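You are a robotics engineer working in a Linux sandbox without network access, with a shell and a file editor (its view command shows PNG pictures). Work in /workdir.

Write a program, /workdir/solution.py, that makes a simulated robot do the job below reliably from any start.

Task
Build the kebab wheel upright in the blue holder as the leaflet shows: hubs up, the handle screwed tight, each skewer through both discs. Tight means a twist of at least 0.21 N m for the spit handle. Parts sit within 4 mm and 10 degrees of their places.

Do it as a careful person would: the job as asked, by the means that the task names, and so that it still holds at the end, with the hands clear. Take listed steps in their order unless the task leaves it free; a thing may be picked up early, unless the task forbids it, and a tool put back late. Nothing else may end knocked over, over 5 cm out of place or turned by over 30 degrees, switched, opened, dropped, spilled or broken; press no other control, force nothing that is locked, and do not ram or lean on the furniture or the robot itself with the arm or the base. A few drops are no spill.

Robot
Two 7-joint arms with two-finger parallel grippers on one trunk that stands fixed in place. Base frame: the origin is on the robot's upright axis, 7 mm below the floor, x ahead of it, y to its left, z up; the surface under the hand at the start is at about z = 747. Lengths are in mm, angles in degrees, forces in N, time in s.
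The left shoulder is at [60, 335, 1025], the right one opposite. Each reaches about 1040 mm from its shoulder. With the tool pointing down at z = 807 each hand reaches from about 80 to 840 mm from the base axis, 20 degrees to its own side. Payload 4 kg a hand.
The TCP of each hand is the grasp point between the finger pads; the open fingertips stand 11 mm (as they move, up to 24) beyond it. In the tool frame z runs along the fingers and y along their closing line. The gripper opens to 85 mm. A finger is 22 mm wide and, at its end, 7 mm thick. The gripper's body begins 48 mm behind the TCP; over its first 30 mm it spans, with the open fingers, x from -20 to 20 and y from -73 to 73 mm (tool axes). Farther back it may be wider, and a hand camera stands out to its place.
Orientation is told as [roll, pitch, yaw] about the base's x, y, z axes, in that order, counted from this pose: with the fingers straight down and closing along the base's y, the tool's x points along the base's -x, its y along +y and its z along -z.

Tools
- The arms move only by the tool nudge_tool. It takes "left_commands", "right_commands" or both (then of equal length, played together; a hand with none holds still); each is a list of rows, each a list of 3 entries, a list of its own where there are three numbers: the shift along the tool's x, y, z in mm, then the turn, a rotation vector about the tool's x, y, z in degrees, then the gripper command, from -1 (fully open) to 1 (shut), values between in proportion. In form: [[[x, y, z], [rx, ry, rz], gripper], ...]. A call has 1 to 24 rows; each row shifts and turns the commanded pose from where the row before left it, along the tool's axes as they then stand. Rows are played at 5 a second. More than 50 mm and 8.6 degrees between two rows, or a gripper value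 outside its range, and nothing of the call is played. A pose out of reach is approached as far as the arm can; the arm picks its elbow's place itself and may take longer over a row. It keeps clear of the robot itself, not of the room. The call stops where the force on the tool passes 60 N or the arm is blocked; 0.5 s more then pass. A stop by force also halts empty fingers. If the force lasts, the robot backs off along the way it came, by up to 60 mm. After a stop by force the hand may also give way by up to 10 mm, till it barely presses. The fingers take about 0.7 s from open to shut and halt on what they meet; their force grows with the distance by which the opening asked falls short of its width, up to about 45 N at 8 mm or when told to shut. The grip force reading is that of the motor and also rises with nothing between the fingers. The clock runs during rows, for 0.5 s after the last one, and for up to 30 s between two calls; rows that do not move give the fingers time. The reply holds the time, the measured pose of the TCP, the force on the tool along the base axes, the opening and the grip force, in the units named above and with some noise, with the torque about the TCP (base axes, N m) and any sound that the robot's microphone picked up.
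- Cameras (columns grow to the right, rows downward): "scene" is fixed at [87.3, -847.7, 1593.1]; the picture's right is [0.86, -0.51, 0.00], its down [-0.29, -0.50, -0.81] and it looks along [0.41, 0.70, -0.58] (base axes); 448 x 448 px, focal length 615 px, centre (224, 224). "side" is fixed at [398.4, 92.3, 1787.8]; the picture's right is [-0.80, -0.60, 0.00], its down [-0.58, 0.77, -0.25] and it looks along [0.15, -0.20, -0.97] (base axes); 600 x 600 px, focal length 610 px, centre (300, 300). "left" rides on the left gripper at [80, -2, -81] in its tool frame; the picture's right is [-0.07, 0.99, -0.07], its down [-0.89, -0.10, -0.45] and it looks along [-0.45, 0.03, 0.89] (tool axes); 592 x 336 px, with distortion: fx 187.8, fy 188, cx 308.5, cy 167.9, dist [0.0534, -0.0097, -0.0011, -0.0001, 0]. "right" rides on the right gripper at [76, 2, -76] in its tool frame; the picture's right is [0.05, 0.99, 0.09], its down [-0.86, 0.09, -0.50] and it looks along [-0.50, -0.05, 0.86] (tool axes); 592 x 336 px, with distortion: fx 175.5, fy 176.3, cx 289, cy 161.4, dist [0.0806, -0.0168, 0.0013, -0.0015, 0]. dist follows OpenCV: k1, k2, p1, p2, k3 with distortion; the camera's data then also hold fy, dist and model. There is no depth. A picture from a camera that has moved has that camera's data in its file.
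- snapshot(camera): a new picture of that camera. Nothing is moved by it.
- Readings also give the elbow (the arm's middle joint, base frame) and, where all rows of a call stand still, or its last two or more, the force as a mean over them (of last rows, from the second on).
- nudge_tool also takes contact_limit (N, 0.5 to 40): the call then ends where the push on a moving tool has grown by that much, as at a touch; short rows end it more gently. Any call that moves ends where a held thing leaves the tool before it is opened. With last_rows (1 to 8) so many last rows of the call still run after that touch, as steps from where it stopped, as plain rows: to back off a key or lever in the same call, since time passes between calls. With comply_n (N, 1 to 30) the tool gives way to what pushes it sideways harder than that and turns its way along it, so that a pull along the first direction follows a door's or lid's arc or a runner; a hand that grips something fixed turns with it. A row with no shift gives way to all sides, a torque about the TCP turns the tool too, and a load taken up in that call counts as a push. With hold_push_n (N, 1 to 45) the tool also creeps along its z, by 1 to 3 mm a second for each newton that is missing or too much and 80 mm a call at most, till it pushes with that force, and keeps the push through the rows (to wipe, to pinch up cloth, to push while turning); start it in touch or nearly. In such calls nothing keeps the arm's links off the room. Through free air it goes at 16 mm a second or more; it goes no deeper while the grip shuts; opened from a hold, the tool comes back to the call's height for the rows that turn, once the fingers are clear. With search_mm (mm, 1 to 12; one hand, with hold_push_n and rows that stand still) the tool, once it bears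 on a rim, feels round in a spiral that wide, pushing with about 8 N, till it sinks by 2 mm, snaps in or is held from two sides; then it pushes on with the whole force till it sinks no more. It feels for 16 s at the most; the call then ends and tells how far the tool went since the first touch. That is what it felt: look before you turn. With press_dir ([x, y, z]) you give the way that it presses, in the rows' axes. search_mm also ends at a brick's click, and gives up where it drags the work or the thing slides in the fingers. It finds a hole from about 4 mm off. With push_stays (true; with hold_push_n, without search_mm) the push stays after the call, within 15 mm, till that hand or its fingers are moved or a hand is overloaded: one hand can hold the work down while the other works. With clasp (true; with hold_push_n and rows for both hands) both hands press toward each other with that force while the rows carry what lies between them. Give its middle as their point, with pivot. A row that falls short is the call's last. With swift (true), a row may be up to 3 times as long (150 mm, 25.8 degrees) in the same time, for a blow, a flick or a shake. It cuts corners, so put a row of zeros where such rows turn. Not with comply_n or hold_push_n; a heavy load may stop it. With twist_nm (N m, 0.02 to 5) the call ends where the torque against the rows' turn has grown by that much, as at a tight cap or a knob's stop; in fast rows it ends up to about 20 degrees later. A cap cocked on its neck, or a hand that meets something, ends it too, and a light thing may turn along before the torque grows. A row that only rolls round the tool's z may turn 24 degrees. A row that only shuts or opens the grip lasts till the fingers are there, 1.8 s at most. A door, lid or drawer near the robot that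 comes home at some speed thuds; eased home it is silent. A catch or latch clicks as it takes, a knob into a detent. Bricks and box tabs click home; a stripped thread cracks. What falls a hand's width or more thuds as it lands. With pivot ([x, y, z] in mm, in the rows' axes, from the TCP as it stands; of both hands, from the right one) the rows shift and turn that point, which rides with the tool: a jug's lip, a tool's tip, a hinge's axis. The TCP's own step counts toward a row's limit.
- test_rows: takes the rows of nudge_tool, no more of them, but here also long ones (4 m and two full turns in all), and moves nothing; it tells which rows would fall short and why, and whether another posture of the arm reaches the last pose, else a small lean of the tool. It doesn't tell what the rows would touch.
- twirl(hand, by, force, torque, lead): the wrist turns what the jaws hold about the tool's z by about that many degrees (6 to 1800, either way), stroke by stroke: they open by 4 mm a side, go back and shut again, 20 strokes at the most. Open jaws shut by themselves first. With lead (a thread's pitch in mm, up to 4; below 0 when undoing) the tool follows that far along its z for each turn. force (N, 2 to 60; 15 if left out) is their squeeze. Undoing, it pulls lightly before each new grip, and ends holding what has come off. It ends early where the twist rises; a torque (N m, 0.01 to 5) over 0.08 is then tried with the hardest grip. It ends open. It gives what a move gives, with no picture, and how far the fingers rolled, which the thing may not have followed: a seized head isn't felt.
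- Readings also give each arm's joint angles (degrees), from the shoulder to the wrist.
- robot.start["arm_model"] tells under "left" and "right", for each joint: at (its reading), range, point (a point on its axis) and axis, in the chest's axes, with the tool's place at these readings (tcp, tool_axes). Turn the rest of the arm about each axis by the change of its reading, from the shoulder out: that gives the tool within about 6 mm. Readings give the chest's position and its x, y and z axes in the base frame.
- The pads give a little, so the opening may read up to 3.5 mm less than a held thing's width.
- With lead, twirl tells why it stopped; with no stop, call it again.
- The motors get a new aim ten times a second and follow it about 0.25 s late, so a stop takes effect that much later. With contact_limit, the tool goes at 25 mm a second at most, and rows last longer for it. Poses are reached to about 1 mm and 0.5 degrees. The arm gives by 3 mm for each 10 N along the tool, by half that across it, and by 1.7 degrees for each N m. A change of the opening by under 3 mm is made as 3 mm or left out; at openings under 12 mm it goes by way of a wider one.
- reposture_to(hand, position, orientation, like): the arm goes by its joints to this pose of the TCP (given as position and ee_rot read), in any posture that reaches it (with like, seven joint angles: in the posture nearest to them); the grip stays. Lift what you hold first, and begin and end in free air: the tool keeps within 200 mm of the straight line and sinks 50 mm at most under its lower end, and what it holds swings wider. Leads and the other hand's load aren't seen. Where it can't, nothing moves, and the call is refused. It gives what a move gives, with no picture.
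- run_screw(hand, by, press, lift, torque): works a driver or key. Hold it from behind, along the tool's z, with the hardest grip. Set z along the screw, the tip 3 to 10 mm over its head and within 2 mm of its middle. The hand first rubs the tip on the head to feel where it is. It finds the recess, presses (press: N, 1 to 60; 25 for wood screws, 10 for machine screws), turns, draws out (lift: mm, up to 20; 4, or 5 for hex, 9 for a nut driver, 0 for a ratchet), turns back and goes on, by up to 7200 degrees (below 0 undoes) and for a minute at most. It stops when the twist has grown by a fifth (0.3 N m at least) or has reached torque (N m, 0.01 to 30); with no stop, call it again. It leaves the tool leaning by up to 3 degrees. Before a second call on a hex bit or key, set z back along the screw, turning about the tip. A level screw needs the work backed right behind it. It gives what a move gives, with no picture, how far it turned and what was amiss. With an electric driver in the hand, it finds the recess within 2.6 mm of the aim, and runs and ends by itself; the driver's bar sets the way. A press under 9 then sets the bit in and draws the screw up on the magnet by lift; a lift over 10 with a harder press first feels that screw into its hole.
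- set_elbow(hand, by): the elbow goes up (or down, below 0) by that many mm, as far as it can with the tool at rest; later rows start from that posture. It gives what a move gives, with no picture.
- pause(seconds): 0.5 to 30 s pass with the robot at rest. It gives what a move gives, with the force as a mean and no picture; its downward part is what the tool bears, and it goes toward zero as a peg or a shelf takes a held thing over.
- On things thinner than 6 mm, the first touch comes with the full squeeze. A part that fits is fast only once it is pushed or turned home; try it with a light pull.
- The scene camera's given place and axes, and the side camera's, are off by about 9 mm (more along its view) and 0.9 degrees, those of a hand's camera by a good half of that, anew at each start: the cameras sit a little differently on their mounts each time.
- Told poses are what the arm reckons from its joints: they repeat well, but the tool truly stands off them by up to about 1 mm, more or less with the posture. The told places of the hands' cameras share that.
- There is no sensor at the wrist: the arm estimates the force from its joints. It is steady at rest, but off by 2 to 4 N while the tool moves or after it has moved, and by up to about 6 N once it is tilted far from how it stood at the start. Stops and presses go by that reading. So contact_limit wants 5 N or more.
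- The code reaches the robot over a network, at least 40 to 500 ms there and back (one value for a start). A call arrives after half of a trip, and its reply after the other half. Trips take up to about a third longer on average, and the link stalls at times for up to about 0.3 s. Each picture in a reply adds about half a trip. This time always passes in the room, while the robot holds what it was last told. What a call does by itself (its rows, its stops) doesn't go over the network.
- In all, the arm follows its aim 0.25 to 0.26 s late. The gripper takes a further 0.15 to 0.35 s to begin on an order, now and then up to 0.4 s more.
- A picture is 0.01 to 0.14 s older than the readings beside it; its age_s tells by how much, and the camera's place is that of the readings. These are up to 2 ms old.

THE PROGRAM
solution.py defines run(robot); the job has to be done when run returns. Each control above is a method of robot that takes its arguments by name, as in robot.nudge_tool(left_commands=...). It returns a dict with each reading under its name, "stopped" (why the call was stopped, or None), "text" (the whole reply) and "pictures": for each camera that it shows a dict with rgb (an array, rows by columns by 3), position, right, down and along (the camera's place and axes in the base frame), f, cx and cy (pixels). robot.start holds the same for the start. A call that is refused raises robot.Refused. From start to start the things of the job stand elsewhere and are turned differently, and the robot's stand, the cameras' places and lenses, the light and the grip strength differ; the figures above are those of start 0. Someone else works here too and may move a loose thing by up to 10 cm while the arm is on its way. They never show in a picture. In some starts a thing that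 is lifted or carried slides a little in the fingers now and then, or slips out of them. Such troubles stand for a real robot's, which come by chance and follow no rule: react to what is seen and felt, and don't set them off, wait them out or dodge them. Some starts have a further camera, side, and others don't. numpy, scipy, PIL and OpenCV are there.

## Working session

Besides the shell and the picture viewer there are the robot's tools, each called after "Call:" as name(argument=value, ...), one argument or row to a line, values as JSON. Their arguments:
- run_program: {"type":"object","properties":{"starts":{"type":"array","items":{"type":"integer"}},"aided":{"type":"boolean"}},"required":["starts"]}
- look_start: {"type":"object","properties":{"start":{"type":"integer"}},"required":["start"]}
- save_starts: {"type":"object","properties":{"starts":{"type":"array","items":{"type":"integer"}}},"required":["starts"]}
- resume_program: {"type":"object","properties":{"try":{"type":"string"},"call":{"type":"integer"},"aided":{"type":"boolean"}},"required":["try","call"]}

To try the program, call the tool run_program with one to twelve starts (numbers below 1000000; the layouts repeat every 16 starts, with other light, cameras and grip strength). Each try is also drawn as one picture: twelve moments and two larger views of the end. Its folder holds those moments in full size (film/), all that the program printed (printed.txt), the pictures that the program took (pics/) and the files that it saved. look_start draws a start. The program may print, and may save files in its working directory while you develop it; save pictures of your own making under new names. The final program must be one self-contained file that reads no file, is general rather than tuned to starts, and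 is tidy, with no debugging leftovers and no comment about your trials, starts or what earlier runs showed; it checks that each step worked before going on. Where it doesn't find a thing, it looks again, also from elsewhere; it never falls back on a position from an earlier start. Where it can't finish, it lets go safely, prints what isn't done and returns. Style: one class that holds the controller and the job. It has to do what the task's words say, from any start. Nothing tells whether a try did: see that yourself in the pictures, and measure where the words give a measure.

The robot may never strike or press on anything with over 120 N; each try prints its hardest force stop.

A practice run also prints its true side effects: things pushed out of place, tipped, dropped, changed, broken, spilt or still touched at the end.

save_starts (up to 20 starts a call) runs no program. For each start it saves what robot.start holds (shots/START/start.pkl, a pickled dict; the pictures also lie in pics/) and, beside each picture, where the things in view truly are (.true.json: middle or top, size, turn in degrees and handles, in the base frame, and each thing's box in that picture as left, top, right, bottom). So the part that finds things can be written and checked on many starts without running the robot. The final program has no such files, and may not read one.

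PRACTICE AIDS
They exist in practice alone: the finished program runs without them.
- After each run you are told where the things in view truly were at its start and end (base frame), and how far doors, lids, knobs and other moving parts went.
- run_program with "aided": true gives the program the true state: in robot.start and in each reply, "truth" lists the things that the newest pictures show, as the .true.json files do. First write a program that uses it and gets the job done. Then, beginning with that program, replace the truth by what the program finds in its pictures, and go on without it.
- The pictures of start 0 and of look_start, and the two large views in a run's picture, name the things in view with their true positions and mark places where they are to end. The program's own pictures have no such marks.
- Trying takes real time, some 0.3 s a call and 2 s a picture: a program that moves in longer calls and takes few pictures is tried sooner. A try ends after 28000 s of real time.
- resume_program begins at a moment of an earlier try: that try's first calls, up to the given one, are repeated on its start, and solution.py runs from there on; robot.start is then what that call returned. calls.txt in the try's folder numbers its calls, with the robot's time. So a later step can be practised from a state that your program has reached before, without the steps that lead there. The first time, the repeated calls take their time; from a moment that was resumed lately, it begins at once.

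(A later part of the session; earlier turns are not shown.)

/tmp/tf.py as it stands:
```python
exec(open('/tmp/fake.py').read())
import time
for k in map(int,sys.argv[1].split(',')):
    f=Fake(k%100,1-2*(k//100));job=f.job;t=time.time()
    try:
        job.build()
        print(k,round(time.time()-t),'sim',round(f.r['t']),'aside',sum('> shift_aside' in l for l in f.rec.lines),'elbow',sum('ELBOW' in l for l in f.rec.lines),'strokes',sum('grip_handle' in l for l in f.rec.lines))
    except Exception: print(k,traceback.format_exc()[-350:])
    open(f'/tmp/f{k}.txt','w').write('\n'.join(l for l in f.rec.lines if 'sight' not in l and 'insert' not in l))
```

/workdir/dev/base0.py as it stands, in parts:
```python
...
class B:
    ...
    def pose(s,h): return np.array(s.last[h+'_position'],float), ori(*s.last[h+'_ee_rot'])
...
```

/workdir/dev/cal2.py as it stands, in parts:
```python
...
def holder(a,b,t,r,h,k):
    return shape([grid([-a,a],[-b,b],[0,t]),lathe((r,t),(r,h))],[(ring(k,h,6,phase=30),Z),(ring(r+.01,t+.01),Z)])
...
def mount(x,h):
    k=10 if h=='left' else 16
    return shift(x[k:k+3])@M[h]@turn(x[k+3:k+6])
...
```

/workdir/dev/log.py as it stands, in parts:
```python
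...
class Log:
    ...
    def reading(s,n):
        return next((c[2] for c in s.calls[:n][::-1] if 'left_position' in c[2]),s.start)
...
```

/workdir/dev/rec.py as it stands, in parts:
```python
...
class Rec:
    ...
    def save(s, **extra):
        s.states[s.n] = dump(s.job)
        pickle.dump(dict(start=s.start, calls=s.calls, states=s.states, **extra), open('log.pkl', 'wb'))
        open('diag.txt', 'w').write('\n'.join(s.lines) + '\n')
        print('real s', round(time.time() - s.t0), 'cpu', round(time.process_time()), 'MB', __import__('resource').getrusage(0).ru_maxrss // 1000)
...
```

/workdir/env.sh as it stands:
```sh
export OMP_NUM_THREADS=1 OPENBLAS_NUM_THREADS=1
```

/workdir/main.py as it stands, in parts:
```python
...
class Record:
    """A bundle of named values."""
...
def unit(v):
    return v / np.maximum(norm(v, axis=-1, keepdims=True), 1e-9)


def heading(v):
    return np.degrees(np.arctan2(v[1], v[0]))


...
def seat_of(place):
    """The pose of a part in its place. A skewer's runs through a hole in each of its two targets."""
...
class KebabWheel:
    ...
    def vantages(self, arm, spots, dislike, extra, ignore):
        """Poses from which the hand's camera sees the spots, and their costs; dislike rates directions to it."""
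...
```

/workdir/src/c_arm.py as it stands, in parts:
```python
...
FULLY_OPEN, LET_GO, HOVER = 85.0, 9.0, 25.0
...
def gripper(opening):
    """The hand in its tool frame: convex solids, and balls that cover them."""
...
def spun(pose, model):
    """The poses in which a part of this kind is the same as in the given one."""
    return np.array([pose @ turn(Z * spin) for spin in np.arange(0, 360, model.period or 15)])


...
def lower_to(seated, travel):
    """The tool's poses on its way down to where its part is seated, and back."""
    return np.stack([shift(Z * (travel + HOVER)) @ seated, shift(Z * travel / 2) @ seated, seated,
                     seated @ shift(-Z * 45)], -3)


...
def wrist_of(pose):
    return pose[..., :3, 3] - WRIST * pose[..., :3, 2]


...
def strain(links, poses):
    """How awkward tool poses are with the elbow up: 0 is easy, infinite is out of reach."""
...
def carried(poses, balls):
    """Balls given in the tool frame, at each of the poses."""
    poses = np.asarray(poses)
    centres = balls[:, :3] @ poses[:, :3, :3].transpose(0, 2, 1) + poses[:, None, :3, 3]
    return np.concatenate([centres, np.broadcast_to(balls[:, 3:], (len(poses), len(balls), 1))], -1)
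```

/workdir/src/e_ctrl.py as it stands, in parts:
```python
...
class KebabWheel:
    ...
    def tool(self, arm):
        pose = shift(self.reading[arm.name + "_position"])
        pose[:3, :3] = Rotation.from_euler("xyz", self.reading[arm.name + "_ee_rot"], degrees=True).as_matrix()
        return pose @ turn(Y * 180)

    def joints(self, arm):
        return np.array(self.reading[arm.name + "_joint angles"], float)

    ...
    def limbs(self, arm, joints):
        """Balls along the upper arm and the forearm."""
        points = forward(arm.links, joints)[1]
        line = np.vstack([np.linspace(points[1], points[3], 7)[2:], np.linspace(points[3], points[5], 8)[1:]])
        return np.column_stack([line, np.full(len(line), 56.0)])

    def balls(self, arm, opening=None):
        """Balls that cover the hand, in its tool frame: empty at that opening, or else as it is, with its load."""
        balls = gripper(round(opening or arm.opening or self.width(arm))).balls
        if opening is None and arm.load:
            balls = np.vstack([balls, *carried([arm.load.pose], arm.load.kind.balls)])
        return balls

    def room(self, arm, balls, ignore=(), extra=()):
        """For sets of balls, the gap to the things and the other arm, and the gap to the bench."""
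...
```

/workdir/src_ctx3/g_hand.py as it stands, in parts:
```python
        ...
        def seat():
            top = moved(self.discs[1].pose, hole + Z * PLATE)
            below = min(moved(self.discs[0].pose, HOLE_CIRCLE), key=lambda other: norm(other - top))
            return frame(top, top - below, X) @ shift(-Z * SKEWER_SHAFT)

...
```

```bash
cd /workdir; cat src/h_job.py src/z_run.py; cat build.sh; cat dev/h_full.py
```

```text
    # ------------------------------------------------------------ screwing the handle

    def stroke(self, grasping, angle, step=7.5):
        """The path on which the hand, from its grasp, screws the handle down by an angle."""
        axis, centre = self.discs[1].pose[:3, 2], moved(grasping, SCREW_PINCH)
        return [shift(-axis * PITCH * part / 360) @ turn(-axis * part, centre) @ grasping
                for part in np.arange(0, angle + 1, step)]

    def reach_handle(self):
        """Brings a hand over the handle on its stud. Returns the arm, its grasp on two flats and its stroke."""
        handle, options = self.handle, []
        standing = frame(seat_of(handle.place)[:3, 3], self.discs[1].pose[:3, 2], handle.pose[:3, 0])
        for arm, tilt, angle in itertools.product(self.arms, range(-30, 41, 10), (180, 135, 90, 45)):
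            grasps = spun(standing, HANDLE) @ shift(Z * 27) @ leaning(0, tilt) @ shift(-SCREW_PINCH)
            chains = np.array([[shift(Z * 45) @ grasp, *self.stroke(grasp, angle + 15, 15)] for grasp in grasps])
            costs = self.costs(arm, chains, SCREW_OPENING, ignore=[handle, self.rod])
            options += [(cost + abs(tilt) / 5 + 500 / angle, arm, chain, angle) for cost, chain in zip(costs, chains)]
        for cost, arm, chain, angle in sorted(options, key=lambda option: option[0]):
            path = np.isfinite(cost) and self.route(arm, chain)
            if path:
                self.set_opening(arm, SCREW_OPENING)
                self.follow(arm, path)
                self.watch([self.other(arm)], moved(standing, grid([0], [0], [-25, 0, 25])),
                           lambda rays: ((rays[:, 2] - 0.3) / 0.15) ** 2,
                           [Record(kind=gripper(FULLY_OPEN), pose=pose) for pose in chain], self.things)
                return arm, chain[1], angle
        raise Trouble("no hand can turn the handle")

    def grip_handle(self, arm, grasp):
        """Grips the handle where it is seen, and returns the gap that is left under it."""
        handle, disc = self.handle, self.discs[1]
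        self.sight(arm, [disc, handle])
        gap = np.clip((inv(disc.pose) @ handle.pose)[2, 3] - DISC.length, 0, THREAD)
        handle.pose = frame(moved(disc.pose, Z * (DISC.length + gap)), disc.pose[:3, 2], handle.pose[:3, 0])
        grasping = shift(moved(handle.pose, Z * 27) - moved(grasp, SCREW_PINCH)) @ grasp
        self.settle(arm, grasping, 0.8, 2)
        self.set_opening(arm, 0)
        if abs(self.width(arm) - HANDLE.width) > 5:
            self.set_opening(arm, SCREW_OPENING)
            raise self.lose(handle, "is not on its stud")
        return gap

    def torque(self, arm):
        """The torque that the hand feels against screwing the handle down."""
        return self.discs[1].pose[:3, 2] @ self.reading[arm.name + "_wrist_torque"]

    def tighten(self, arm, enough):
        """Turns on by one flat in small steps, or till the torque is enough. Returns the greatest steady torque."""
        felt, steady = [], 0.0
        for pose in self.stroke(self.tool(arm), HANDLE.period, 3)[1:]:
            self.follow(arm, glide(self.tool(arm), pose))
            felt.append(self.torque(arm))
            steady = max(steady, sum(felt[-4:]) / 4)
            if steady > enough:
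                break
        return steady

    def screw_handle(self):
        """Runs the handle down its thread stroke by stroke, then tightens it.

        The twist counts only as far as it is felt both while turning and as the fingers let go of it.
        """
        arm, grasp, angle = self.reach_handle()
        idle, wanted, snug = [], WELL_TIGHT, False
        for turned_so_far in range(0, 14 * 360, angle):
            gap, twist = self.grip_handle(arm, grasp), 0.0
            path = self.stroke(self.tool(arm), angle)
            if snug:
                twist = self.tighten(arm, np.mean(idle) + wanted) - np.mean(idle)
                snug = twist > 0.75 * TIGHT
            elif self.play(arm, path, twist_nm=WELL_TIGHT) or turned_so_far > 360 * THREAD / PITCH:
                snug = gap < 2
            end, loaded = self.tool(arm), self.torque(arm)
            self.handle.pose = end @ inv(path[0]) @ self.handle.pose
            self.set_opening(arm, SCREW_OPENING)
            idle.append(self.torque(arm))
            self.twist = min(twist, loaded - idle[-1]) * (twist > wanted)
            if self.twist > TIGHT:
                break
            if twist and snug:
                wanted -= (wanted - TIGHT) / 4
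            back = path[norm(turn_of(path @ inv(end)), axis=1).argmin()::-1]
            self.follow(arm, through([self.tool(arm), *back], swing=8.4))
        self.follow(arm, glide(self.tool(arm), self.tool(arm) @ shift(-Z * 45), stride=9))
        if gap > 2:
            raise Trouble("the handle doesn't screw down")
        self.handle.place = atop(self.discs[1], DISC.length, 0)

    # ------------------------------------------------------------ the job

    def future_wheel(self):
        return [Record(kind=model, pose=self.holder.pose @ shift(Z * (SOCKET_FLOOR + height)))
                for model, height in ((ROD, 0), (DISC, COLLAR_TOP), (DISC, SLEEVE_TOP))]

    def fit_rod(self):
        """Stands the rod in the holder, having moved aside what could not be taken once the wheel stands."""
        wheel = self.future_wheel()
        for part, height in (self.handle, SLEEVE_TOP + DISC.length + THREAD), (self.discs[1], SLEEVE_TOP):
            placing = self.placing_costs(part, atop(wheel[0], height, ROD.length - height))
            if self.hardship(part, part.pose, placing, wheel) > 15 + 2 * self.setbacks and self.setbacks < 4:
                self.shift_aside(part, placing)
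                self.park_both()
        self.install(self.rod, atop(self.holder, SOCKET_FLOOR, SOCKET_MOUTH - SOCKET_FLOOR))

    def fit_skewer(self):
        """Threads a fallen skewer where it goes best, or else one into the hardest of the free holes."""
        loose = [skewer for skewer in self.skewers if not skewer.place]
        taken = [skewer.place.hole for skewer in self.skewers if skewer.place]
        holes = [Record(base=self.discs[1], hole=hole, travel=SKEWER_SHAFT, targets=self.discs)
                 for hole in range(6) if hole not in taken]
        tables = {hole: self.placing_costs(loose[0], hole) for hole in holes}
        skewer = next((skewer for skewer in loose if not upright(skewer.pose)), None)
        if skewer:
            hole = min(holes, key=lambda hole: (self.hardship(skewer, skewer.pose, tables[hole]), -len(tables[hole])))
        else:
            hole = max(holes, key=lambda hole: min(tables[hole].values(), default=0))
            skewer = min(loose, key=lambda skewer: self.hardship(skewer, skewer.pose, tables[hole]))
        self.install(skewer, hole)

    def inspect(self):
        """Looks the finished wheel over from three sides."""
        views = self.examine(moved(self.holder.pose, lathe((46, 70), (46, 240), sides=6)), self.parts, 3)
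        fit(views, self.parts, self.things, unsteady(views), (6, 4, 3, 2))
        for part in self.parts[1:]:
            part.pose = matching(seat_of(part.place), part.pose, part.kind)
            if part.kind is DISC:
                self.track(views, part)
            fit(views, [part], self.things, [self.leeway(part)], (4, 3, 2, 2))
            if agreement(views, part, self.things) < 0.2 or not sits(part, part.place, 6):
                if part in self.skewers:
                    raise self.lose(part, "is not seen in its place")
                raise Trouble(f"the {part.kind.name} is not seen in its place")
        self.inspected = True

    def to_do(self):
        """The steps that are left, in the leaflet's order, by name."""
        if not self.parts:
            return {"find the parts and build the wheel": self.survey}
        steps = {} if self.rod.place else {"stand the rod in the holder": self.fit_rod}
        for name, part, height in (("lower disc", self.discs[0], COLLAR_TOP),
                                   ("sleeve", self.sleeve, COLLAR_TOP + DISC.length),
                                   ("upper disc", self.discs[1], SLEEVE_TOP)):
            if not part.place:
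                steps[f"put on the {name}"] = partial(self.install, part, atop(self.rod, height, ROD.length - height))
        if not self.handle.place:
            stud = atop(self.discs[1], DISC.length + THREAD, THREAD)
            steps["put on the handle"] = partial(self.install, self.handle, stud)
        if not self.handle.place or self.handle.place.travel:
            steps["screw the handle tight"] = self.screw_handle
        loose = sum(not skewer.place for skewer in self.skewers)
        if loose:
            steps[f"thread {loose} of the skewers"] = self.fit_skewer
        if not self.inspected:
            steps["check the wheel"] = self.inspect
        return steps

    def get_ready(self):
        """Gets both hands empty and out of the way, and finds again what has been lost."""
        for arm in self.arms:
            if arm.load:
                self.park(self.other(arm))
                self.put(arm, arm.load.haunts[self.setbacks % 2])
        self.park_both()
        for part in self.parts:
            if part not in self.things:
                self.refind(part)
        if self.parts:
            self.headroom = HEADROOM
            if not self.bore_known:
                self.find_bore()

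    def stand_back(self):
        """Lowers what is still held till it rests, lets go, and takes the hands away."""
        for arm in self.arms:
            if arm.load:
                drop = self.bench - self.tool(arm)[2, 3]
                with suppress(Trouble):
                    self.play(arm, glide(self.tool(arm), shift(Z * drop) @ self.tool(arm), stride=5), contact_limit=7)
            if arm.load:
                self.let_go(arm)
        for arm in self.arms * 2:
            with suppress(Trouble):
                self.park(arm)

    def build(self):
        for _ in range(MOST_STEPS):
            if not self.to_do() or self.setbacks == MOST_SETBACKS:
                break
            try:
                self.get_ready()
                next(iter(self.to_do().values()))()
                self.setbacks = 0
            except (Trouble, self.robot.Refused) as trouble:
                print(f"Setback: {trouble}")
                self.setbacks += 1
        self.stand_back()
        left = [*self.to_do()] + (["make sure that the handle is tight"] if self.twist < TIGHT else [])
        print("Not done: " + "; ".join(left) if left else f"The wheel is built; its handle took {self.twist:.2f} N m.")


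def run(robot):
    KebabWheel(robot).build()
#!/bin/bash
cd /workdir; cat src/*.py > main.py; cp main.py solution.py
if [ -n "$1" ]; then cat dev/rec.py "$@" >> solution.py; fi
python3 -m py_compile solution.py
def run(robot):
    rec, job = instrument(robot)
    try: job.build()
    except Exception: print(traceback.format_exc()[-600:])
    finally: rec.save()
```

```bash
cd /workdir; ls; ls tries 2>/dev/null | tail -40; grep -rh "Setback" --include=printed.txt . | sort | uniq -c | sort -rn | head -30; cat dev/dg.sh; cat dev/rec.py
```

```text
__pycache__
build.sh
dev
env.sh
main.py
p
pics
runs
shots
solution.py
src
src_ctx3
src_ctx4
start0
view
      6 Setback: the spit handle slipped out of the fingers
      5 Setback: no hand can take the spit handle
      4 Setback: the skewer disc slipped out of the fingers
      4 Setback: the left hand has no free way
      3 Setback: the spit handle is no longer where it was
      3 Setback: the right hand has no free way
      3 Setback: the right hand fell short of its way
      3 Setback: the kebab skewer is not seen in its place
      2 Setback: the skewer disc is no longer where it was
      1 Setback: the spit handle is not seen in its place
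      1 Setback: the skewer disc doesn't go into its place
#!/bin/bash
# dg.sh run from to : compact diag lines between calls
awk -v a=$2 -v b=$3 '{ if ($1 ~ /^[0-9]+$/) n=$1; if (n>=a && n<=b) print }' /workdir/runs/$1/diag.txt | grep -v '! nudge.*force on the tool changed' | sed 's/  */ /g; s/ F \[.*\]//' | awk '/ sight $/{printf "%s",$1;next} {print}' | cut -c1-${4:-140}


# ======== DEV ONLY
import pickle, time, traceback, sys, io, base64, zlib
np.set_printoptions(suppress=True, precision=2, linewidth=200)
class Rec:
    def __init__(s, robot):
        s.r = robot; s.start = robot.start; s.Refused = robot.Refused; s.n = 0; s.calls = []; s.lines = []; s.states = {}
        s.truth = robot.start.get('truth') or []; s.t0 = time.time(); s.t = 0; s.depth = 0; s.prev = None
    def say(s, *a):
        s.lines.append(f'{s.n:4d} {s.t:5.0f} ' + ' ' * s.depth + ' '.join(str(round(float(x), 2) if isinstance(x, (float, np.floating)) else x) for x in a))
    def __getattr__(s, name):
        def call(**kw):
            r = getattr(s.r, name)(**kw); s.n += 1; s.t = r.get('t', s.t)
            if name == 'snapshot':
                new = r.get('truth') or []
                s.truth = new + [t for t in s.truth if t not in new] * (s.prev == 'snapshot')
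            s.prev = name
            keep = {k: v for k, v in r.items() if k != 'truth' or name == 'snapshot'}
            keep['pictures'] = {c: {k: v for k, v in p.items() if k != 'rgb'} for c, p in r.get('pictures', {}).items()}
            s.calls.append((name, kw, keep))
            odd = [l.split('; the commanded')[0][:260] for l in r['text'].split('\n') if l and not l.startswith(('t:', 'left_', 'right_', 'chest', 'left joints', 'right joints'))]
            if odd and name != 'snapshot': s.say('!', name, odd)
            return r
        return call
    def save(s, **extra):
        s.states[s.n] = dump(s.job)
        pickle.dump(dict(start=s.start, calls=s.calls, states=s.states, **extra), open('log.pkl', 'wb'))
        open('diag.txt', 'w').write('\n'.join(s.lines) + '\n')
        print('real s', round(time.time() - s.t0), 'cpu', round(time.process_time()), 'MB', __import__('resource').getrusage(0).ru_maxrss // 1000)
def true_of(rec, job, thing):
    pose = job.tool(job.arms[thing.hand == 'right']) @ thing.pose if thing.hand else thing.pose
    c = moved(pose, Z * thing.kind.length / 2)
    same = [t for t in rec.truth if t['name'] == thing.kind.name]
    return pose, c, min(same, key=lambda t: norm(c - t['centre'])) if same else None
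def tell(rec, job, thing):
    pose, c, t = true_of(rec, job, thing)
    s = f'{thing.kind.name.split()[-1]}{"*" if thing.hand else ""} {(c - job.holder.pose[:3, 3]).round(1)} tilt {angle_between(pose[:3, 2], Z):.1f} yaw {wrap(heading(pose[:, 0]) - heading(job.holder.pose[:, 0]), thing.kind.period or 1):.1f}'
    if t: s += f' ERR {(c - t["centre"]).round(1)} ttilt {t["tilt"]} tyaw {wrap(t["yaw"] - heading(job.holder.pose[:, 0]), thing.kind.period or 1):.0f}'
    return s
def stance(job, arm):
    p = job.tool(arm); z = p[:3, 2]
    return f'{arm.name} {(p[:3, 3] - job.holder.pose[:3, 3]).round(0)} az {heading(-z):.0f} tilt {angle_between(-z, Z):.0f} cam {heading(p[:, 0]):.0f} w {job.width(arm)} F {job.reading[arm.name + "_ft_force"]}'
def wrap_method(rec, job, name, after=None):
    if not hasattr(job, name): return
    f = getattr(job, name)
    def g(*a, **k):
        if not after: rec.states.setdefault(rec.n, dump(job)); rec.say('>', name, *[x.kind.name for x in a if hasattr(x, 'kind')]); rec.depth += 1
        try: r = f(*a, **k)
        except Trouble as e: rec.say('TROUBLE in', name, e); raise
        finally: rec.depth -= not after
        try:
            if after: rec.say(name, *after(r, *a, **k))
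        except Exception as e: rec.say(name, 'log error', e)
        return r
    setattr(job, name, g)
KINDS = {v.name: v for v in list(globals().values()) if isinstance(v, Record) and hasattr(v, 'tangents')}
def dump(job):
    class P(pickle.Pickler):
        def persistent_id(s, o):
            if o is Record: return 'Record', 0
            if isinstance(o, Record) and hasattr(o, 'tangents'): return 'kind', o.name
            if isinstance(o, Record) and hasattr(o, 'rgb'): return 'view', o.n
    f = io.BytesIO(); d = {k: v for k, v in vars(job).items() if k != 'robot' and not callable(v)}
    d['reading'] = {k: v for k, v in d['reading'].items() if k not in ('pictures', 'truth')}
    P(f).dump(d); return f.getvalue()
def restore(blob, robot, view=lambda n: None):
    class U(pickle.Unpickler):
        def persistent_load(s, p): return Record if p[0] == 'Record' else KINDS[p[1]] if p[0] == 'kind' else view(p[1])
    job = KebabWheel.__new__(KebabWheel); vars(job).update(U(io.BytesIO(blob)).load()); job.robot = robot
    for t in {*job.things, *getattr(job, 'parts', []), job}: t.views = [v for v in getattr(t, 'views', []) if v]
    return job
def instrument(robot, state=None):
    rec = Rec(robot)
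    job = restore(zlib.decompress(base64.b64decode(state)), rec) if state else KebabWheel(rec)
    if state: job.reading = rec.pause(seconds=0.5)
    look = job.look; rec.job = job
    def look2(*arms):
        rec.states[rec.n] = dump(job)
        views = look(*arms)
        for i, v in enumerate(views): v.n = rec.n - len(views) + 1 + i
        return views
    job.look = look2
    for n in 'survey find_bore fit_rod shift_aside install put insert screw_handle fit_skewer refind confirm inspect stand_back'.split(): wrap_method(rec, job, n)
    W = lambda n, f: wrap_method(rec, job, n, f)
    W('approach', lambda r, p, g: ([r.cost, stance(job, r.arm), 'phi', round(angle_between(-r.pose[:3, 2], Z))] if r else []))
    W('measure', lambda r, part, views: [r, tell(rec, job, part)] if views else [])
    W('watch', lambda r, *a, **k: [stance(job, r)])
    W('take', lambda r, p, g, pl: [job.width(g.arm), job.reading[g.arm.name + '_grip_force']])
    W('grip_handle', lambda r, arm, g: [r, job.width(arm), job.reading[arm.name + '_grip_force']])
    W('torque', lambda r, arm: [r, job.width(arm)])
    W('tighten', lambda r, arm, *a: [r, *a])
    def weighed(r, views, part, poses): return [f'\n                {c:.2f} ' + tell(rec, job, Record(kind=part.kind, pose=p, hand=None)) for c, p in r]
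    W('weigh', weighed)
    W('lower', lambda r, arm, *a, **k: [r, stance(job, arm)])
    W('sight', lambda r, arm, targets, *a, **k: [f'\n                {agreement(r, t, job.things):.2f} ' + tell(rec, job, t) for t in [arm.load] * bool(arm.load) + list(targets)])
    return rec, job
```

```bash
cd /workdir; . ./env.sh; python3 -c "
from PIL import Image
ims=[Image.open(f'/tmp/bad_4_{k}.png') for k in ['5_2','5_3','6_2','6_3','8_2','9_3']]
print(ims[0].size)
w,h=ims[0].size
s=Image.new('RGB',(3*w,2*h))
for i,m in enumerate(ims): s.paste(m,((i%3)*w,(i//3)*h))
s.thumbnail((1500,1500)); s.save('view/a.png')"
```

```text
(320, 320)
```

View /workdir/view/a.png

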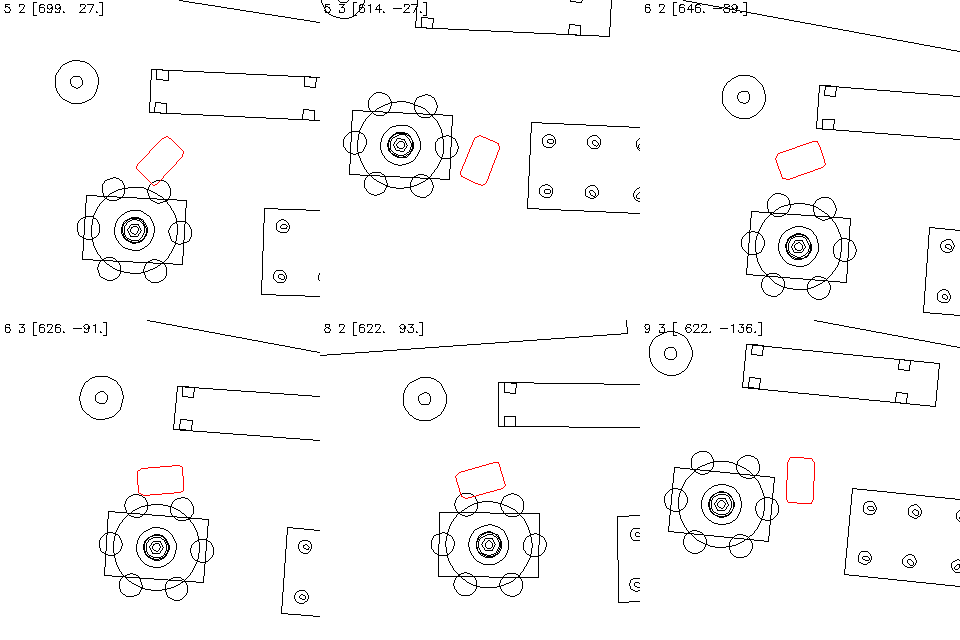

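```bash
cd /workdir; ls runs | tail -12; for r in runs/019*; do echo $r; grep -n "TROUBLE\|out of reach" $r/diag.txt | cut -c1-260; done; cat dev/fo.py
```

```text
018_start3
018_start5
018_start6
018_start7
018_start8
018_start9
019_start10
019_start12
019_start6
019_start7
019_start8
019_start9
runs/019_start10
23:  41   135    TROUBLE in put the spit handle slipped out of the fingers
24:  41   135   TROUBLE in shift_aside the spit handle slipped out of the fingers
25:  41   135  TROUBLE in fit_rod the spit handle slipped out of the fingers
runs/019_start12
runs/019_start6
36:  71   232    TROUBLE in watch the left hand has no free way
37:  71   232    TROUBLE in put the left hand has no free way
38:  71   232   TROUBLE in install the left hand has no free way
39:  71   232  TROUBLE in fit_rod the left hand has no free way
41:  72   254  TROUBLE in watch the left hand has no free way
42:  72   254  TROUBLE in put the left hand has no free way
59:  98   326    TROUBLE in watch the left hand has no free way
60:  98   326    TROUBLE in put the left hand has no free way
61:  98   326   TROUBLE in install the left hand has no free way
62:  98   326  TROUBLE in fit_rod the left hand has no free way
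runs/019_start7
32:  55   172 ! nudge_tool ["right hand out of reach, approached as far as the arm can: row 1 (row 1: the arm would meet the robot's body; short by 19.0 mm and 6.0 degrees)"]
33:  56   175 ! nudge_tool ["right hand out of reach, approached as far as the arm can: row 1 (row 1: the arm would meet the robot's body; short by 23.0 mm and 4.0 degrees)"]
99: 156   444    TROUBLE in put the spit handle slipped out of the fingers
100: 156   444   TROUBLE in shift_aside the spit handle slipped out of the fingers
101: 156   444  TROUBLE in install the spit handle slipped out of the fingers
runs/019_start8
runs/019_start9
23:  42   142    TROUBLE in put the spit handle slipped out of the fingers
24:  42   142   TROUBLE in shift_aside the spit handle slipped out of the fingers
25:  42   142  TROUBLE in fit_rod the spit handle slipped out of the fingers
65: 119   367    TROUBLE in watch the left hand has no free way
66: 119   367    TROUBLE in put the left hand has no free way
67: 119   367   TROUBLE in install the left hand has no free way
68: 119   367  TROUBLE in fit_rod the left hand has no free way
import pickle,sys,numpy as np
# fo.py run arm a b : readings of calls a..b
C=pickle.load(open(f'/workdir/runs/{sys.argv[1]}/log.pkl','rb'))['calls'];h=sys.argv[2]
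for n in range(int(sys.argv[3]),min(len(C),int(sys.argv[4]))+1):
    name,kw,r=C[n-1]
    if name=='snapshot' or name=='nudge_tool' and h+'_commands' not in kw: continue
    print(n,name[:5],len(kw.get(h+'_commands',[])),{k[:7]:v for k,v in kw.items() if 'comm' not in k} or '',r[h+'_position'],r[h+'_ee_rot'],'F',r[h+'_ft_force'],'T',r[h+'_wrist_torque'],r[h+'_gripper_width'],[round(q) for q in r[h+'_joint angles']] if len(sys.argv)>5 else '','STOP'*bool(r['stopped']))
```

```bash
cd /workdir; . ./env.sh; dev/dg.sh 019_start6 20 130 170; echo; dev/dg.sh 019_start7 20 70 200; python3 dev/fo.py 019_start7 right 44 60 j | cut -c1-220
```

```text
 25 72 measure
 25 72 measure
 25 72 measure
 25 72 measure
 25 72 measure
 25 72 measure
 25 72 > find_bore
 27 110 watch left [ -1. -25. 125.] az 57 tilt 45 cam 78 w 85.0
 28 110 measure 0.41 handle [ 42.3 -76. 13.4] tilt 90.0 yaw -4.8 ERR [-0.4 -1.8 -0.6] ttilt 90 tyaw -5
 32 129 watch right [ 116. -150. 111.] az -101 tilt 33 cam -130 w 85.0
 33 129 measure 0.44 handle [ 42.1 -75.4 13.4] tilt 90.0 yaw -5.1 ERR [-0.6 -1.2 -0.5] ttilt 90 tyaw -5
 35 138 > fit_rod
 35 138 > shift_aside spit handle
 35 138 approach
 35 138 approach
 35 138 approach
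 37 149 approach 8.64 left [ 43. -51. 80.] az 80 tilt 30 cam -100 w 38.3 phi 60
 38 149 measure 0.57 handle [ 42.3 -75.1 13.4] tilt 90.0 yaw -5.1 ERR [-0.4 -0.9 -0.6] ttilt 90 tyaw -5
 43 159 take 27.5 38.6
 43 159 > put
 45 168 > insert
47 0.26 handle* [-41.1 385.8 38.2] tilt 89.0 yaw 4.6 ERR [ 0.2 -1. -0.8] ttilt 90 tyaw 8
51 0.21 handle* [-39.2 388. 21.3] tilt 90.1 yaw 4.3 ERR [ 0.1 -0.8 -1.6] ttilt 91 tyaw 11
 55 179 lower -0.8 left [-40. 388. 31.] az -90 tilt 30 cam 89 w 27.5
59 0.34 handle [-40.9 386.9 14.1] tilt 90.0 yaw 4.2 ERR [0.4 0.1 0.2] ttilt 90 tyaw 3
 62 207 > install spit rod
 64 216 approach 7.45 right [ 132. -134. 88.] az -94 tilt 25 cam 86 w 23.5 phi 65
 65 216 measure 0.57 rod [ 132.1 -115.4 24.5] tilt 90.0 yaw -29.8 ERR [-0.6 -0.2 -0.5] ttilt 90 tyaw -30
 70 226 take 14.3 38.9
 70 226 > put
 71 232 TROUBLE in watch the left hand has no free way
 71 232 TROUBLE in put the left hand has no free way
 71 232 TROUBLE in install the left hand has no free way
 71 232 TROUBLE in fit_rod the left hand has no free way
 71 232 > put
 72 254 TROUBLE in watch the left hand has no free way
 72 254 TROUBLE in put the left hand has no free way
 72 254 > put
 74 279 > insert
76 0.59 rod* [ 132.5 -116.6 53.1] tilt 89.8 yaw -29.9 ERR [-0.2 -1.4 3.1] ttilt 90 tyaw -30
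79 0.59 rod* [ 131.7 -115.7 31.7] tilt 89.8 yaw -29.9 ERR [-0.9 -1.5 2.8] ttilt 90 tyaw -30
 83 290 lower 3.22 right [ 133. -110. 39.] az -93 tilt 25 cam 86 w 14.3
87 0.63 rod [ 132.7 -114.8 27.3] tilt 88.9 yaw -29.5 ERR [-0.9 -0.6 2.4] ttilt 90 tyaw -30
 89 300 > fit_rod
 89 300 > install spit rod
 91 310 approach 8.63 right [ 132. -132. 92.] az -94 tilt 24 cam 86 w 24.0 phi 65
 92 310 measure 0.63 rod [ 132.6 -115. 28.2] tilt 88.9 yaw -29.5 ERR [-1.1 -0.8 3.3] ttilt 90 tyaw -30
 97 320 take 14.9 39.1
 97 320 > put
 98 326 TROUBLE in watch the left hand has no free way
 98 326 TROUBLE in put the left hand has no free way
 98 326 TROUBLE in install the left hand has no free way
 98 326 TROUBLE in fit_rod the left hand has no free way
 98 326 > put
 101 352 watch left [ 49. 169. 165.] az 93 tilt 48 cam 165 w 85.0
 101 352 > insert
103 0.45 rod* [ 3.3 0.4 176.9] tilt 0.7 yaw -0.5 ERR [-1.5 -1.2 -0.1] ttilt 1 tyaw 0 
 0.64 holder [-0. -0. 23.] tilt 0.0 yaw 0.0
107 0.46 rod* [ -0.4 -0.3 157.8] tilt 0.2 yaw -0.1 ERR [-1.1 -0.9 -0.1] ttilt 0 tyaw 1 
 0.66 holder [-0. -0. 23.] tilt 0.0 yaw 0.0
 111 366 lower 0.05 right [-17. 1. 112.] az 177 tilt 66 cam 177 w 14.9
115 0.62 holder [ 0. -0. 23.] tilt 0.0 yaw 0.0 
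 0.51 rod [ -0.2 0.1 115.7] tilt 0.1 yaw 0.2 ERR [-0.3 -1.7 -0.2] ttilt 0 tyaw 1
 120 390 > install skewer disc
 122 398 approach 8.87 left [-156. -12. 70.] az 135 tilt 40 cam 135 w 38.3 phi 40
 123 398 measure 0.56 disc [-123.9 -43.8 9.5] tilt 0.0 yaw -10.5 ERR [-0.1 -0.6 -0.3] ttilt 0 tyaw -11
 128 408 take 25.9 39.2
 128 408 > put

 22 52 measure
 22 52 measure
 22 52 measure
 22 52 measure
 22 52 measure
 22 52 measure
 22 52 > find_bore
 23 85 watch left [ 19. 168. 99.] az -174 tilt 14 cam -174 w 85.0
 24 85 measure 0.43 handle [49. 86.1 13.4] tilt 90.0 yaw 9.4 ERR [ 0.1 -0.7 0.5] ttilt 90 tyaw 9
 27 99 watch right [120. 97. 123.] az -103 tilt 41 cam -64 w 85.0
 28 99 measure 0.57 handle [48.7 86.5 13.1] tilt 90.0 yaw 9.4 ERR [-0.3 -0.3 0.1] ttilt 90 tyaw 9
 30 109 > fit_rod
 30 109 > install spit rod
 32 120 approach 7.93 right [ 148. -116. 87.] az -86 tilt 25 cam 94 w 24.2 phi 65
 33 120 measure 0.6 rod [147. -96. 24.] tilt 90.0 yaw 30.0 ERR [0. 0.2 0.1] ttilt 90 tyaw -30
 38 131 take 14.4 39.8
 38 131 > put
 41 144 watch left [-87. 217. 131.] az 94 tilt 39 cam 2 w 85.0
 41 144 > insert
43 0.52 rod* [ 1. -0.8 178. ] tilt 0.6 yaw -0.4 ERR [-0.1 -0.1 -0.3] ttilt 0 tyaw 0 
 0.69 holder [ 0. 0. 23.] tilt 0.0 yaw 0.0
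47 0.50 rod* [ 0.5 0.7 158.8] tilt 0.3 yaw 0.4 ERR [0.4 0.4 0.2] ttilt 0 tyaw 0 
 0.68 holder [ 0. -0. 23.] tilt 0.0 yaw 0.0
 49 157 lower 0.27 right [-15. -1. 112.] az -176 tilt 65 cam -177 w 14.4
53 0.67 holder [-0. -0. 23.] tilt 0.0 yaw 0.0 
 0.55 rod [ 0. 0. 115.6] tilt 0.2 yaw 0.3 ERR [ 0.6 -0.2 0.4] ttilt 0 tyaw 0
 55 172 ! nudge_tool ["right hand out of reach, approached as far as the arm can: row 1 (row 1: the arm would meet the robot's body; short by 19.0 mm and 6.0 degrees)"]
 56 175 ! nudge_tool ["right hand out of reach, approached as far as the arm can: row 1 (row 1: the arm would meet the robot's body; short by 23.0 mm and 4.0 degrees)"]
 61 201 > install skewer disc
 64 210 approach 5.91 left [-54. 153. 72.] az 36 tilt 40 cam 36 w 37.8 phi 40
 65 210 measure 0.58 disc [-91.7 126.4 9.4] tilt 0.0 yaw 22.2 ERR [-0.1 0.2 0.2] ttilt 0 tyaw 22
 70 221 take 25.7 39.6
 70 221 > put
44 nudge 3  [576.9, 56.4, 917.6] [0.7, -65.1, 3.5] F [4.5, 4.0, -4.3] T [-0.33, 0.02, -0.68] 14.4 [98, 67, 72, 110, 25, -8, 85] 
45 nudge 6 {'contact': 9} [577.5, 57.4, 898.0] [-0.5, -64.8, 4.5] F [3.7, 3.7, -1.0] T [-0.39, 0.42, -0.42] 14.4 [98, 70, 71, 110, 24, -9, 84] 
48 nudge 3  [576.5, 56.9, 895.2] [0.6, -65.0, 3.1] F [2.9, 2.8, -2.9] T [-0.39, 0.18, -0.34] 14.4 [98, 71, 71, 110, 23, -9, 84] 
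49 nudge 16 {'contact': 9} [576.9, 56.6, 855.4] [0.6, -65.0, 3.1] F [1.7, 1.9, 0.8] T [-0.3, 0.21, -0.33] 14.4 [98, 77, 70, 110, 20, -11, 81] STOP
50 nudge 2  [576.9, 56.6, 855.4] [0.6, -65.0, 3.1] F [2.3, 2.3, 0.6] T [-0.29, 0.15, -0.34] 23.8 [98, 77, 70, 110, 20, -11, 81] 
51 nudge 7  [536.4, 54.3, 874.3] [0.6, -65.0, 3.1] F [1.9, 3.3, -1.8] T [-0.32, -0.21, -0.5] 23.8 [97, 63, 55, 114, -54, -16, 163] 
55 nudge 24  [536.4, 54.2, 874.2] [0.6, -65.0, 3.1] F [3.0, 2.3, -2.0] T [-0.27, -0.21, -0.41] 23.8 [97, 63, 55, 114, -54, -16, 163] 
56 nudge 24  [536.4, 54.2, 874.2] [0.6, -65.0, 3.1] F [2.9, 2.2, -2.0] T [-0.27, -0.21, -0.4] 23.8 [97, 63, 55, 114, -54, -16, 163] 
57 nudge 24  [600.3, -57.5, 1107.8] [77.8, 28.0, -71.6] F [2.2, 2.5, -3.4] T [-0.11, -0.35, -0.37] 23.8 [49, 18, 25, 129, 0, -45, 54] 
58 nudge 24  [578.8, -53.2, 1012.7] [41.3, 42.7, -91.7] F [2.4, 3.0, -1.2] T [-0.39, 0.0, -0.28] 23.8 [30, 18, 10, 122, 44, -22, 0] 
59 nudge 22  [471.4, -370.0, 1072.9] [-0.1, 0.1, -34.9] F [1.3, 2.5, -0.6] T [-0.36, 0.23, -0.05] 23.8 [-52, 35, -83, 83, 35, 91, 117] 
60 repos 0 {'hand': 'right', 'positio': [471.4, -370.0, 1072.9], 'orienta': [-0.1, 0.1, -34.9], 'like': [0, 15, 0, 85, 0, 80, 150]} [471.4, -369.8, 1072.9] [-0.1, 0.0, -34.8] F [0.5, 0.3, -0.3] T [-0.07, -0.01, -0.09] 23
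```

```bash
cd /workdir; cat dev/log.py; cat dev/fake.py; cat dev/tf.py dev/par.sh
```

```text
"""offline access to runs in the new format: L=Log('006_start1'); job=L.job(n); views=L.views(job,n) (pictures right after call n)"""
exec(open('/workdir/dev/off.py').read()); exec(open('/workdir/dev/rec.py').read())
class Log:
    def __init__(s,run):
        s.dir=f'/workdir/runs/{run}';s.log=pickle.load(open(s.dir+'/log.pkl','rb'));s.calls=s.log['calls'];s.start=s.log['start'];s.states=s.log.get('states',{})
        s.shots=[i+1 for i,c in enumerate(s.calls) if c[0]=='snapshot']
        files=sorted(glob.glob(s.dir+'/pics/*.png'),key=lambda f:int(f.split('/')[-1].split('_')[0]));s.files=dict(zip(s.shots,files[len(files)-len(s.shots):]))
    def reading(s,n):
        return next((c[2] for c in s.calls[:n][::-1] if 'left_position' in c[2]),s.start)
    def pic(s,n):
        (cam,p),=s.calls[n-1][2]['pictures'].items();assert cam in s.files[n]
        return cam,dict(p,rgb=cv2.imread(s.files[n])[...,::-1].copy())
    def view(s,job,n,st=None):
        r=job.reading;job.reading=s.reading(n)
        st=st or {a.name:Record(pose=job.tool(a),opening=round(job.width(a)),hand=None) for a in job.arms};job.reading=r
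        cam,p=s.pic(n);v=view_of(p,job.arms[cam=='right'],st);v.n=n;v.truth=s.calls[n-1][2].get('truth');return v
    def views(s,job,n):
        out=[]
        while n+1 in s.files and len(out)<2: n+=1;out.append(s.view(job,n,out[0].stances if out else None))
        return out
    def job(s,n,views=False):
        job=restore(s.states[n],None,lambda n:n)
        cache={}
        for t in {*job.things,*getattr(job,'parts',[]),job}: t.views=[cache.get(k) or cache.setdefault(k,s.view(job,k)) for k in t.views] if views else []
        return job
class Replay:
    class Refused(Exception): pass
    def __init__(s,L): s.L=L;s.start=L.start;s.k=0
    def __getattr__(s,name):
        def call(**kw):
            c=s.L.calls[s.k];s.k+=1;assert c[0]==name,(s.k,name,c[0]);r=dict(c[2])
            if name=='snapshot': cam,p=s.L.pic(s.k);r['pictures']={cam:p}
            return r
        return call
"""kinematic stand-in for the robot with perfect sight, to check planning code offline"""
import pickle, sys
sys.path.insert(0,'/workdir')
import solution
from solution import *
solution.fit=lambda *a,**k:None
solution.snap=lambda *a,**k:[]
solution.tint=lambda *a,**k:0.7
solution.hits=lambda *a,**k:np.full(100,0.6)
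solution.bore_shade=lambda v,h,t:float(h.pose[:3,2]@h.true_z>0)
class Fake:
    class Refused(Exception): pass
    def __init__(s,k,flip=1):
        s.start=pickle.load(open(f'/workdir/shots/{k}/start.pkl','rb'));s.r=dict(s.start);s.rec,s.job=instrument(s);s.rows=0;j=s.job
        W=pickle.load(open('/workdir/dev/worlds16.pkl','rb'))[k];K={m.name:m for m in (HOLDER,ROD,DISC,SLEEVE,HANDLE,SKEWER,BLOCK,CRADLE,PEG,LEAFLET,CLUTTER)}
        j.things=[Record(kind=K[n],pose=p,hand=None,views=[],place=None,haunts=[]) for n,p in W];of=lambda m:[t for t in j.things if t.kind is m]
        j.holder,=of(HOLDER);j.rod,=of(ROD);j.sleeve,=of(SLEEVE);j.handle,=of(HANDLE);j.discs=sorted(of(DISC),key=lambda d:norm(middle(d)-middle(j.holder)));j.skewers=of(SKEWER);j.bench=j.holder.pose[2,3];j.parts=[j.rod,j.discs[0],j.sleeve,j.discs[1],j.handle,*j.skewers];j.handle.true_z=j.handle.pose[:3,2]*flip
    def snapshot(s,camera):
        arm=s.job.arms[camera=='right'];c=s.job.tool(arm)@arm.told_mount
        return dict(pictures={camera:dict(s.start['pictures'][camera],position=c[:3,3],right=c[:3,0],along=c[:3,2])},stopped=None,text='')
    def put(s,arm,pose,q):
        s.r=dict(s.r);s.r[arm.name+'_position']=pose[:3,3].tolist();s.r[arm.name+'_ee_rot']=Rotation.from_matrix((pose@turn(-Y*180))[:3,:3]).as_euler('xyz',degrees=True).tolist();s.r[arm.name+'_joint angles']=list(q)
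    def reposture_to(s,hand,like,**k):
        arm=s.job.arms[hand=='right'];s.job.reading=s.r;pose=s.job.tool(arm);s.rec.say('ELBOW',s.job.joints(arm))
        s.put(arm,pose,postures(arm.links,np.array(like,float),[pose]*1,-50)[-1]);return s.r
    def nudge_tool(s,**kw):
        s.r=dict(s.r,stopped=None,text='')
        if 'twist_nm' in kw and s.job.handle.pose[2,3]<s.job.bench+206.5: s.r['stopped']='twist';s.tight=1;return s.r
        for arm in s.job.arms:
            rows=kw.get(arm.name+'_commands')
            if not rows: continue
            assert 1<=len(rows)<=24;s.job.reading=s.r;pose=s.job.tool(arm);q=s.job.joints(arm);s.r['t']+=0.8+0.2*len(rows)
            for d,r,g in rows:
                assert norm(d)<=50 and (norm(r)<=8.6 or norm(r[:2])+norm(d)==0 and norm(r)<=24) and -1<=g<=1,(d,r,g)
                p=pose@shift(d)@turn(r)
                if 'contact_limit' in kw and arm.load:
                    L=p@arm.load.pose;j=s.job;n=arm.load.kind.name
                    z=j.bench+{'spit rod':10,'skewer disc':68 if j.sleeve.pose[2,3]<j.bench+20 else 187,'spacer sleeve':87,'spit handle':214,'kebab skewer':54.5}[n]
                    if norm(L[:2,3]-j.holder.pose[:2,3])>55: z=j.bench+L[2,3]-moved(L,arm.load.kind.points)[:,2].min()
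                    if L[2,3]<z: p=shift(Z*(z-L[2,3]))@p;s.r['stopped']='touch'
                qq=postures(arm.links,q,[p],0);s.rows+=1
                if not qq: s.r['text']='out of reach';break
                pose,q=p,qq[0]
                if s.r['stopped']: break
            s.put(arm,pose,q);w=round((1-g)/2*85,1)
            if g>0.9: w=arm.load.width if arm.load else 45 if s.r[arm.name+'_gripper_width']==56 else min([t for t in s.job.things if hasattr(t.kind,'width') and not t.hand and (not t.place or t is s.job.handle)],key=lambda t:norm(moved(t.pose,t.kind.points)-moved(pose,Z*18),axis=1).min()).kind.width
            s.r[arm.name+'_gripper_width']=w;s.r[arm.name+'_wrist_torque']=[0,0,.4*(g>0.9)*hasattr(s,'tight')]
        return s.r
exec(open('/workdir/dev/fake.py').read())
import time
for k in map(int,sys.argv[1].split(',')):
    f=Fake(k%100,1-2*(k//100));job=f.job;t=time.time()
    try:
        job.build()
        print(k,round(time.time()-t),'sim',round(f.r['t']),'aside',sum('> shift_aside' in l for l in f.rec.lines),'elbow',sum('ELBOW' in l for l in f.rec.lines),'strokes',sum('grip_handle' in l for l in f.rec.lines))
    except Exception: print(k,traceback.format_exc()[-350:])
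    open(f'/tmp/f{k}.txt','w').write('\n'.join(l for l in f.rec.lines if 'sight' not in l and 'insert' not in l))
#!/bin/bash
# par.sh script "list1" "list2" [args]
. /workdir/env.sh; s=$1; a=$2; b=$3; shift 3
python3 $s $a "$@" > /tmp/a.txt 2>&1 & python3 $s $b "$@" > /tmp/b.txt 2>&1; wait; cat /tmp/a.txt /tmp/b.txt
```

```bash
cd /workdir; . ./env.sh; cp -r src src_ctx5; cat > /tmp/q.py <<'E'
exec(open('/workdir/dev/log.py').read())
L=Log('019_start6')
job=L.job(71)
job.reading=L.reading(71)
l,r=job.arms
print(job.joints(l),job.joints(r),job.tool(r)[:3,3],wrist_of(job.tool(r)),job.holder.pose[:3,3])
print(job.room(l,np.array([job.limbs(l,job.joints(l))])))
print(job.room(l,carried([job.tool(l)],job.balls(l))))
part=r.load; place=part.haunts[1]; seat=seat_of(place)
chains = lower_to(spun(seat, part.kind) @ inv(part.pose), place.travel)
print([round(heading(-c[0][:3,2])) for c in chains], job.costs(r, chains, part.width + LET_GO, need=-2, above=-2), strain(r.links,chains))
spots = seat[:3, 3] + np.outer([20, place.travel + 2, place.travel + 12, place.travel + 45], Z)
index=np.argmin([norm(c[0]-job.tool(r)) for c in chains])
eyes=(chains[:, 0] @ r.mount.pose)[:, :3, 3]
own = unit((eyes[index] - seat[:3, 3])[:2])
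way_down = [Record(kind=gripper(round(part.width + LET_GO)), pose=pose) for pose in chains[index]]
poses,costs=job.vantages(l,spots,lambda rays: 10 * (unit(rays[:, :2]) @ own) ** 2 + ((rays[:, 2] - 0.45) / 0.2) ** 2,way_down,[job.rod])
print(np.isfinite(costs).sum(),np.sort(costs)[:10])
E
python3 /tmp/q.py
```

```text
[ -4.1  14.1   2.4  85.4  -0.7  80.7 151.3] [68.9 64.7 35.1 63.3 28.4 84.6 62. ] [553.5 -72.7 918.9] [ 431.46  179.67 1049.6 ] [559.33 -86.8  746.03]
(array([26.]), array([358.73]))
(array([26.]), array([314.41]))
[176, -124, -64, -4, 56, 116] [ 4.45   inf   inf   inf   inf 11.57] [[ 2.17  2.33  2.34  2.85]
 [ 2.31  2.47  2.46  3.09]
 [ 0.29  0.32  0.35  0.41]
 [  inf   inf   inf   inf]
 [  inf   inf   inf   inf]
 [ 7.43  7.42  7.43 10.23]]
3 [18.31 19.15 21.54   inf   inf   inf   inf   inf   inf   inf]
```

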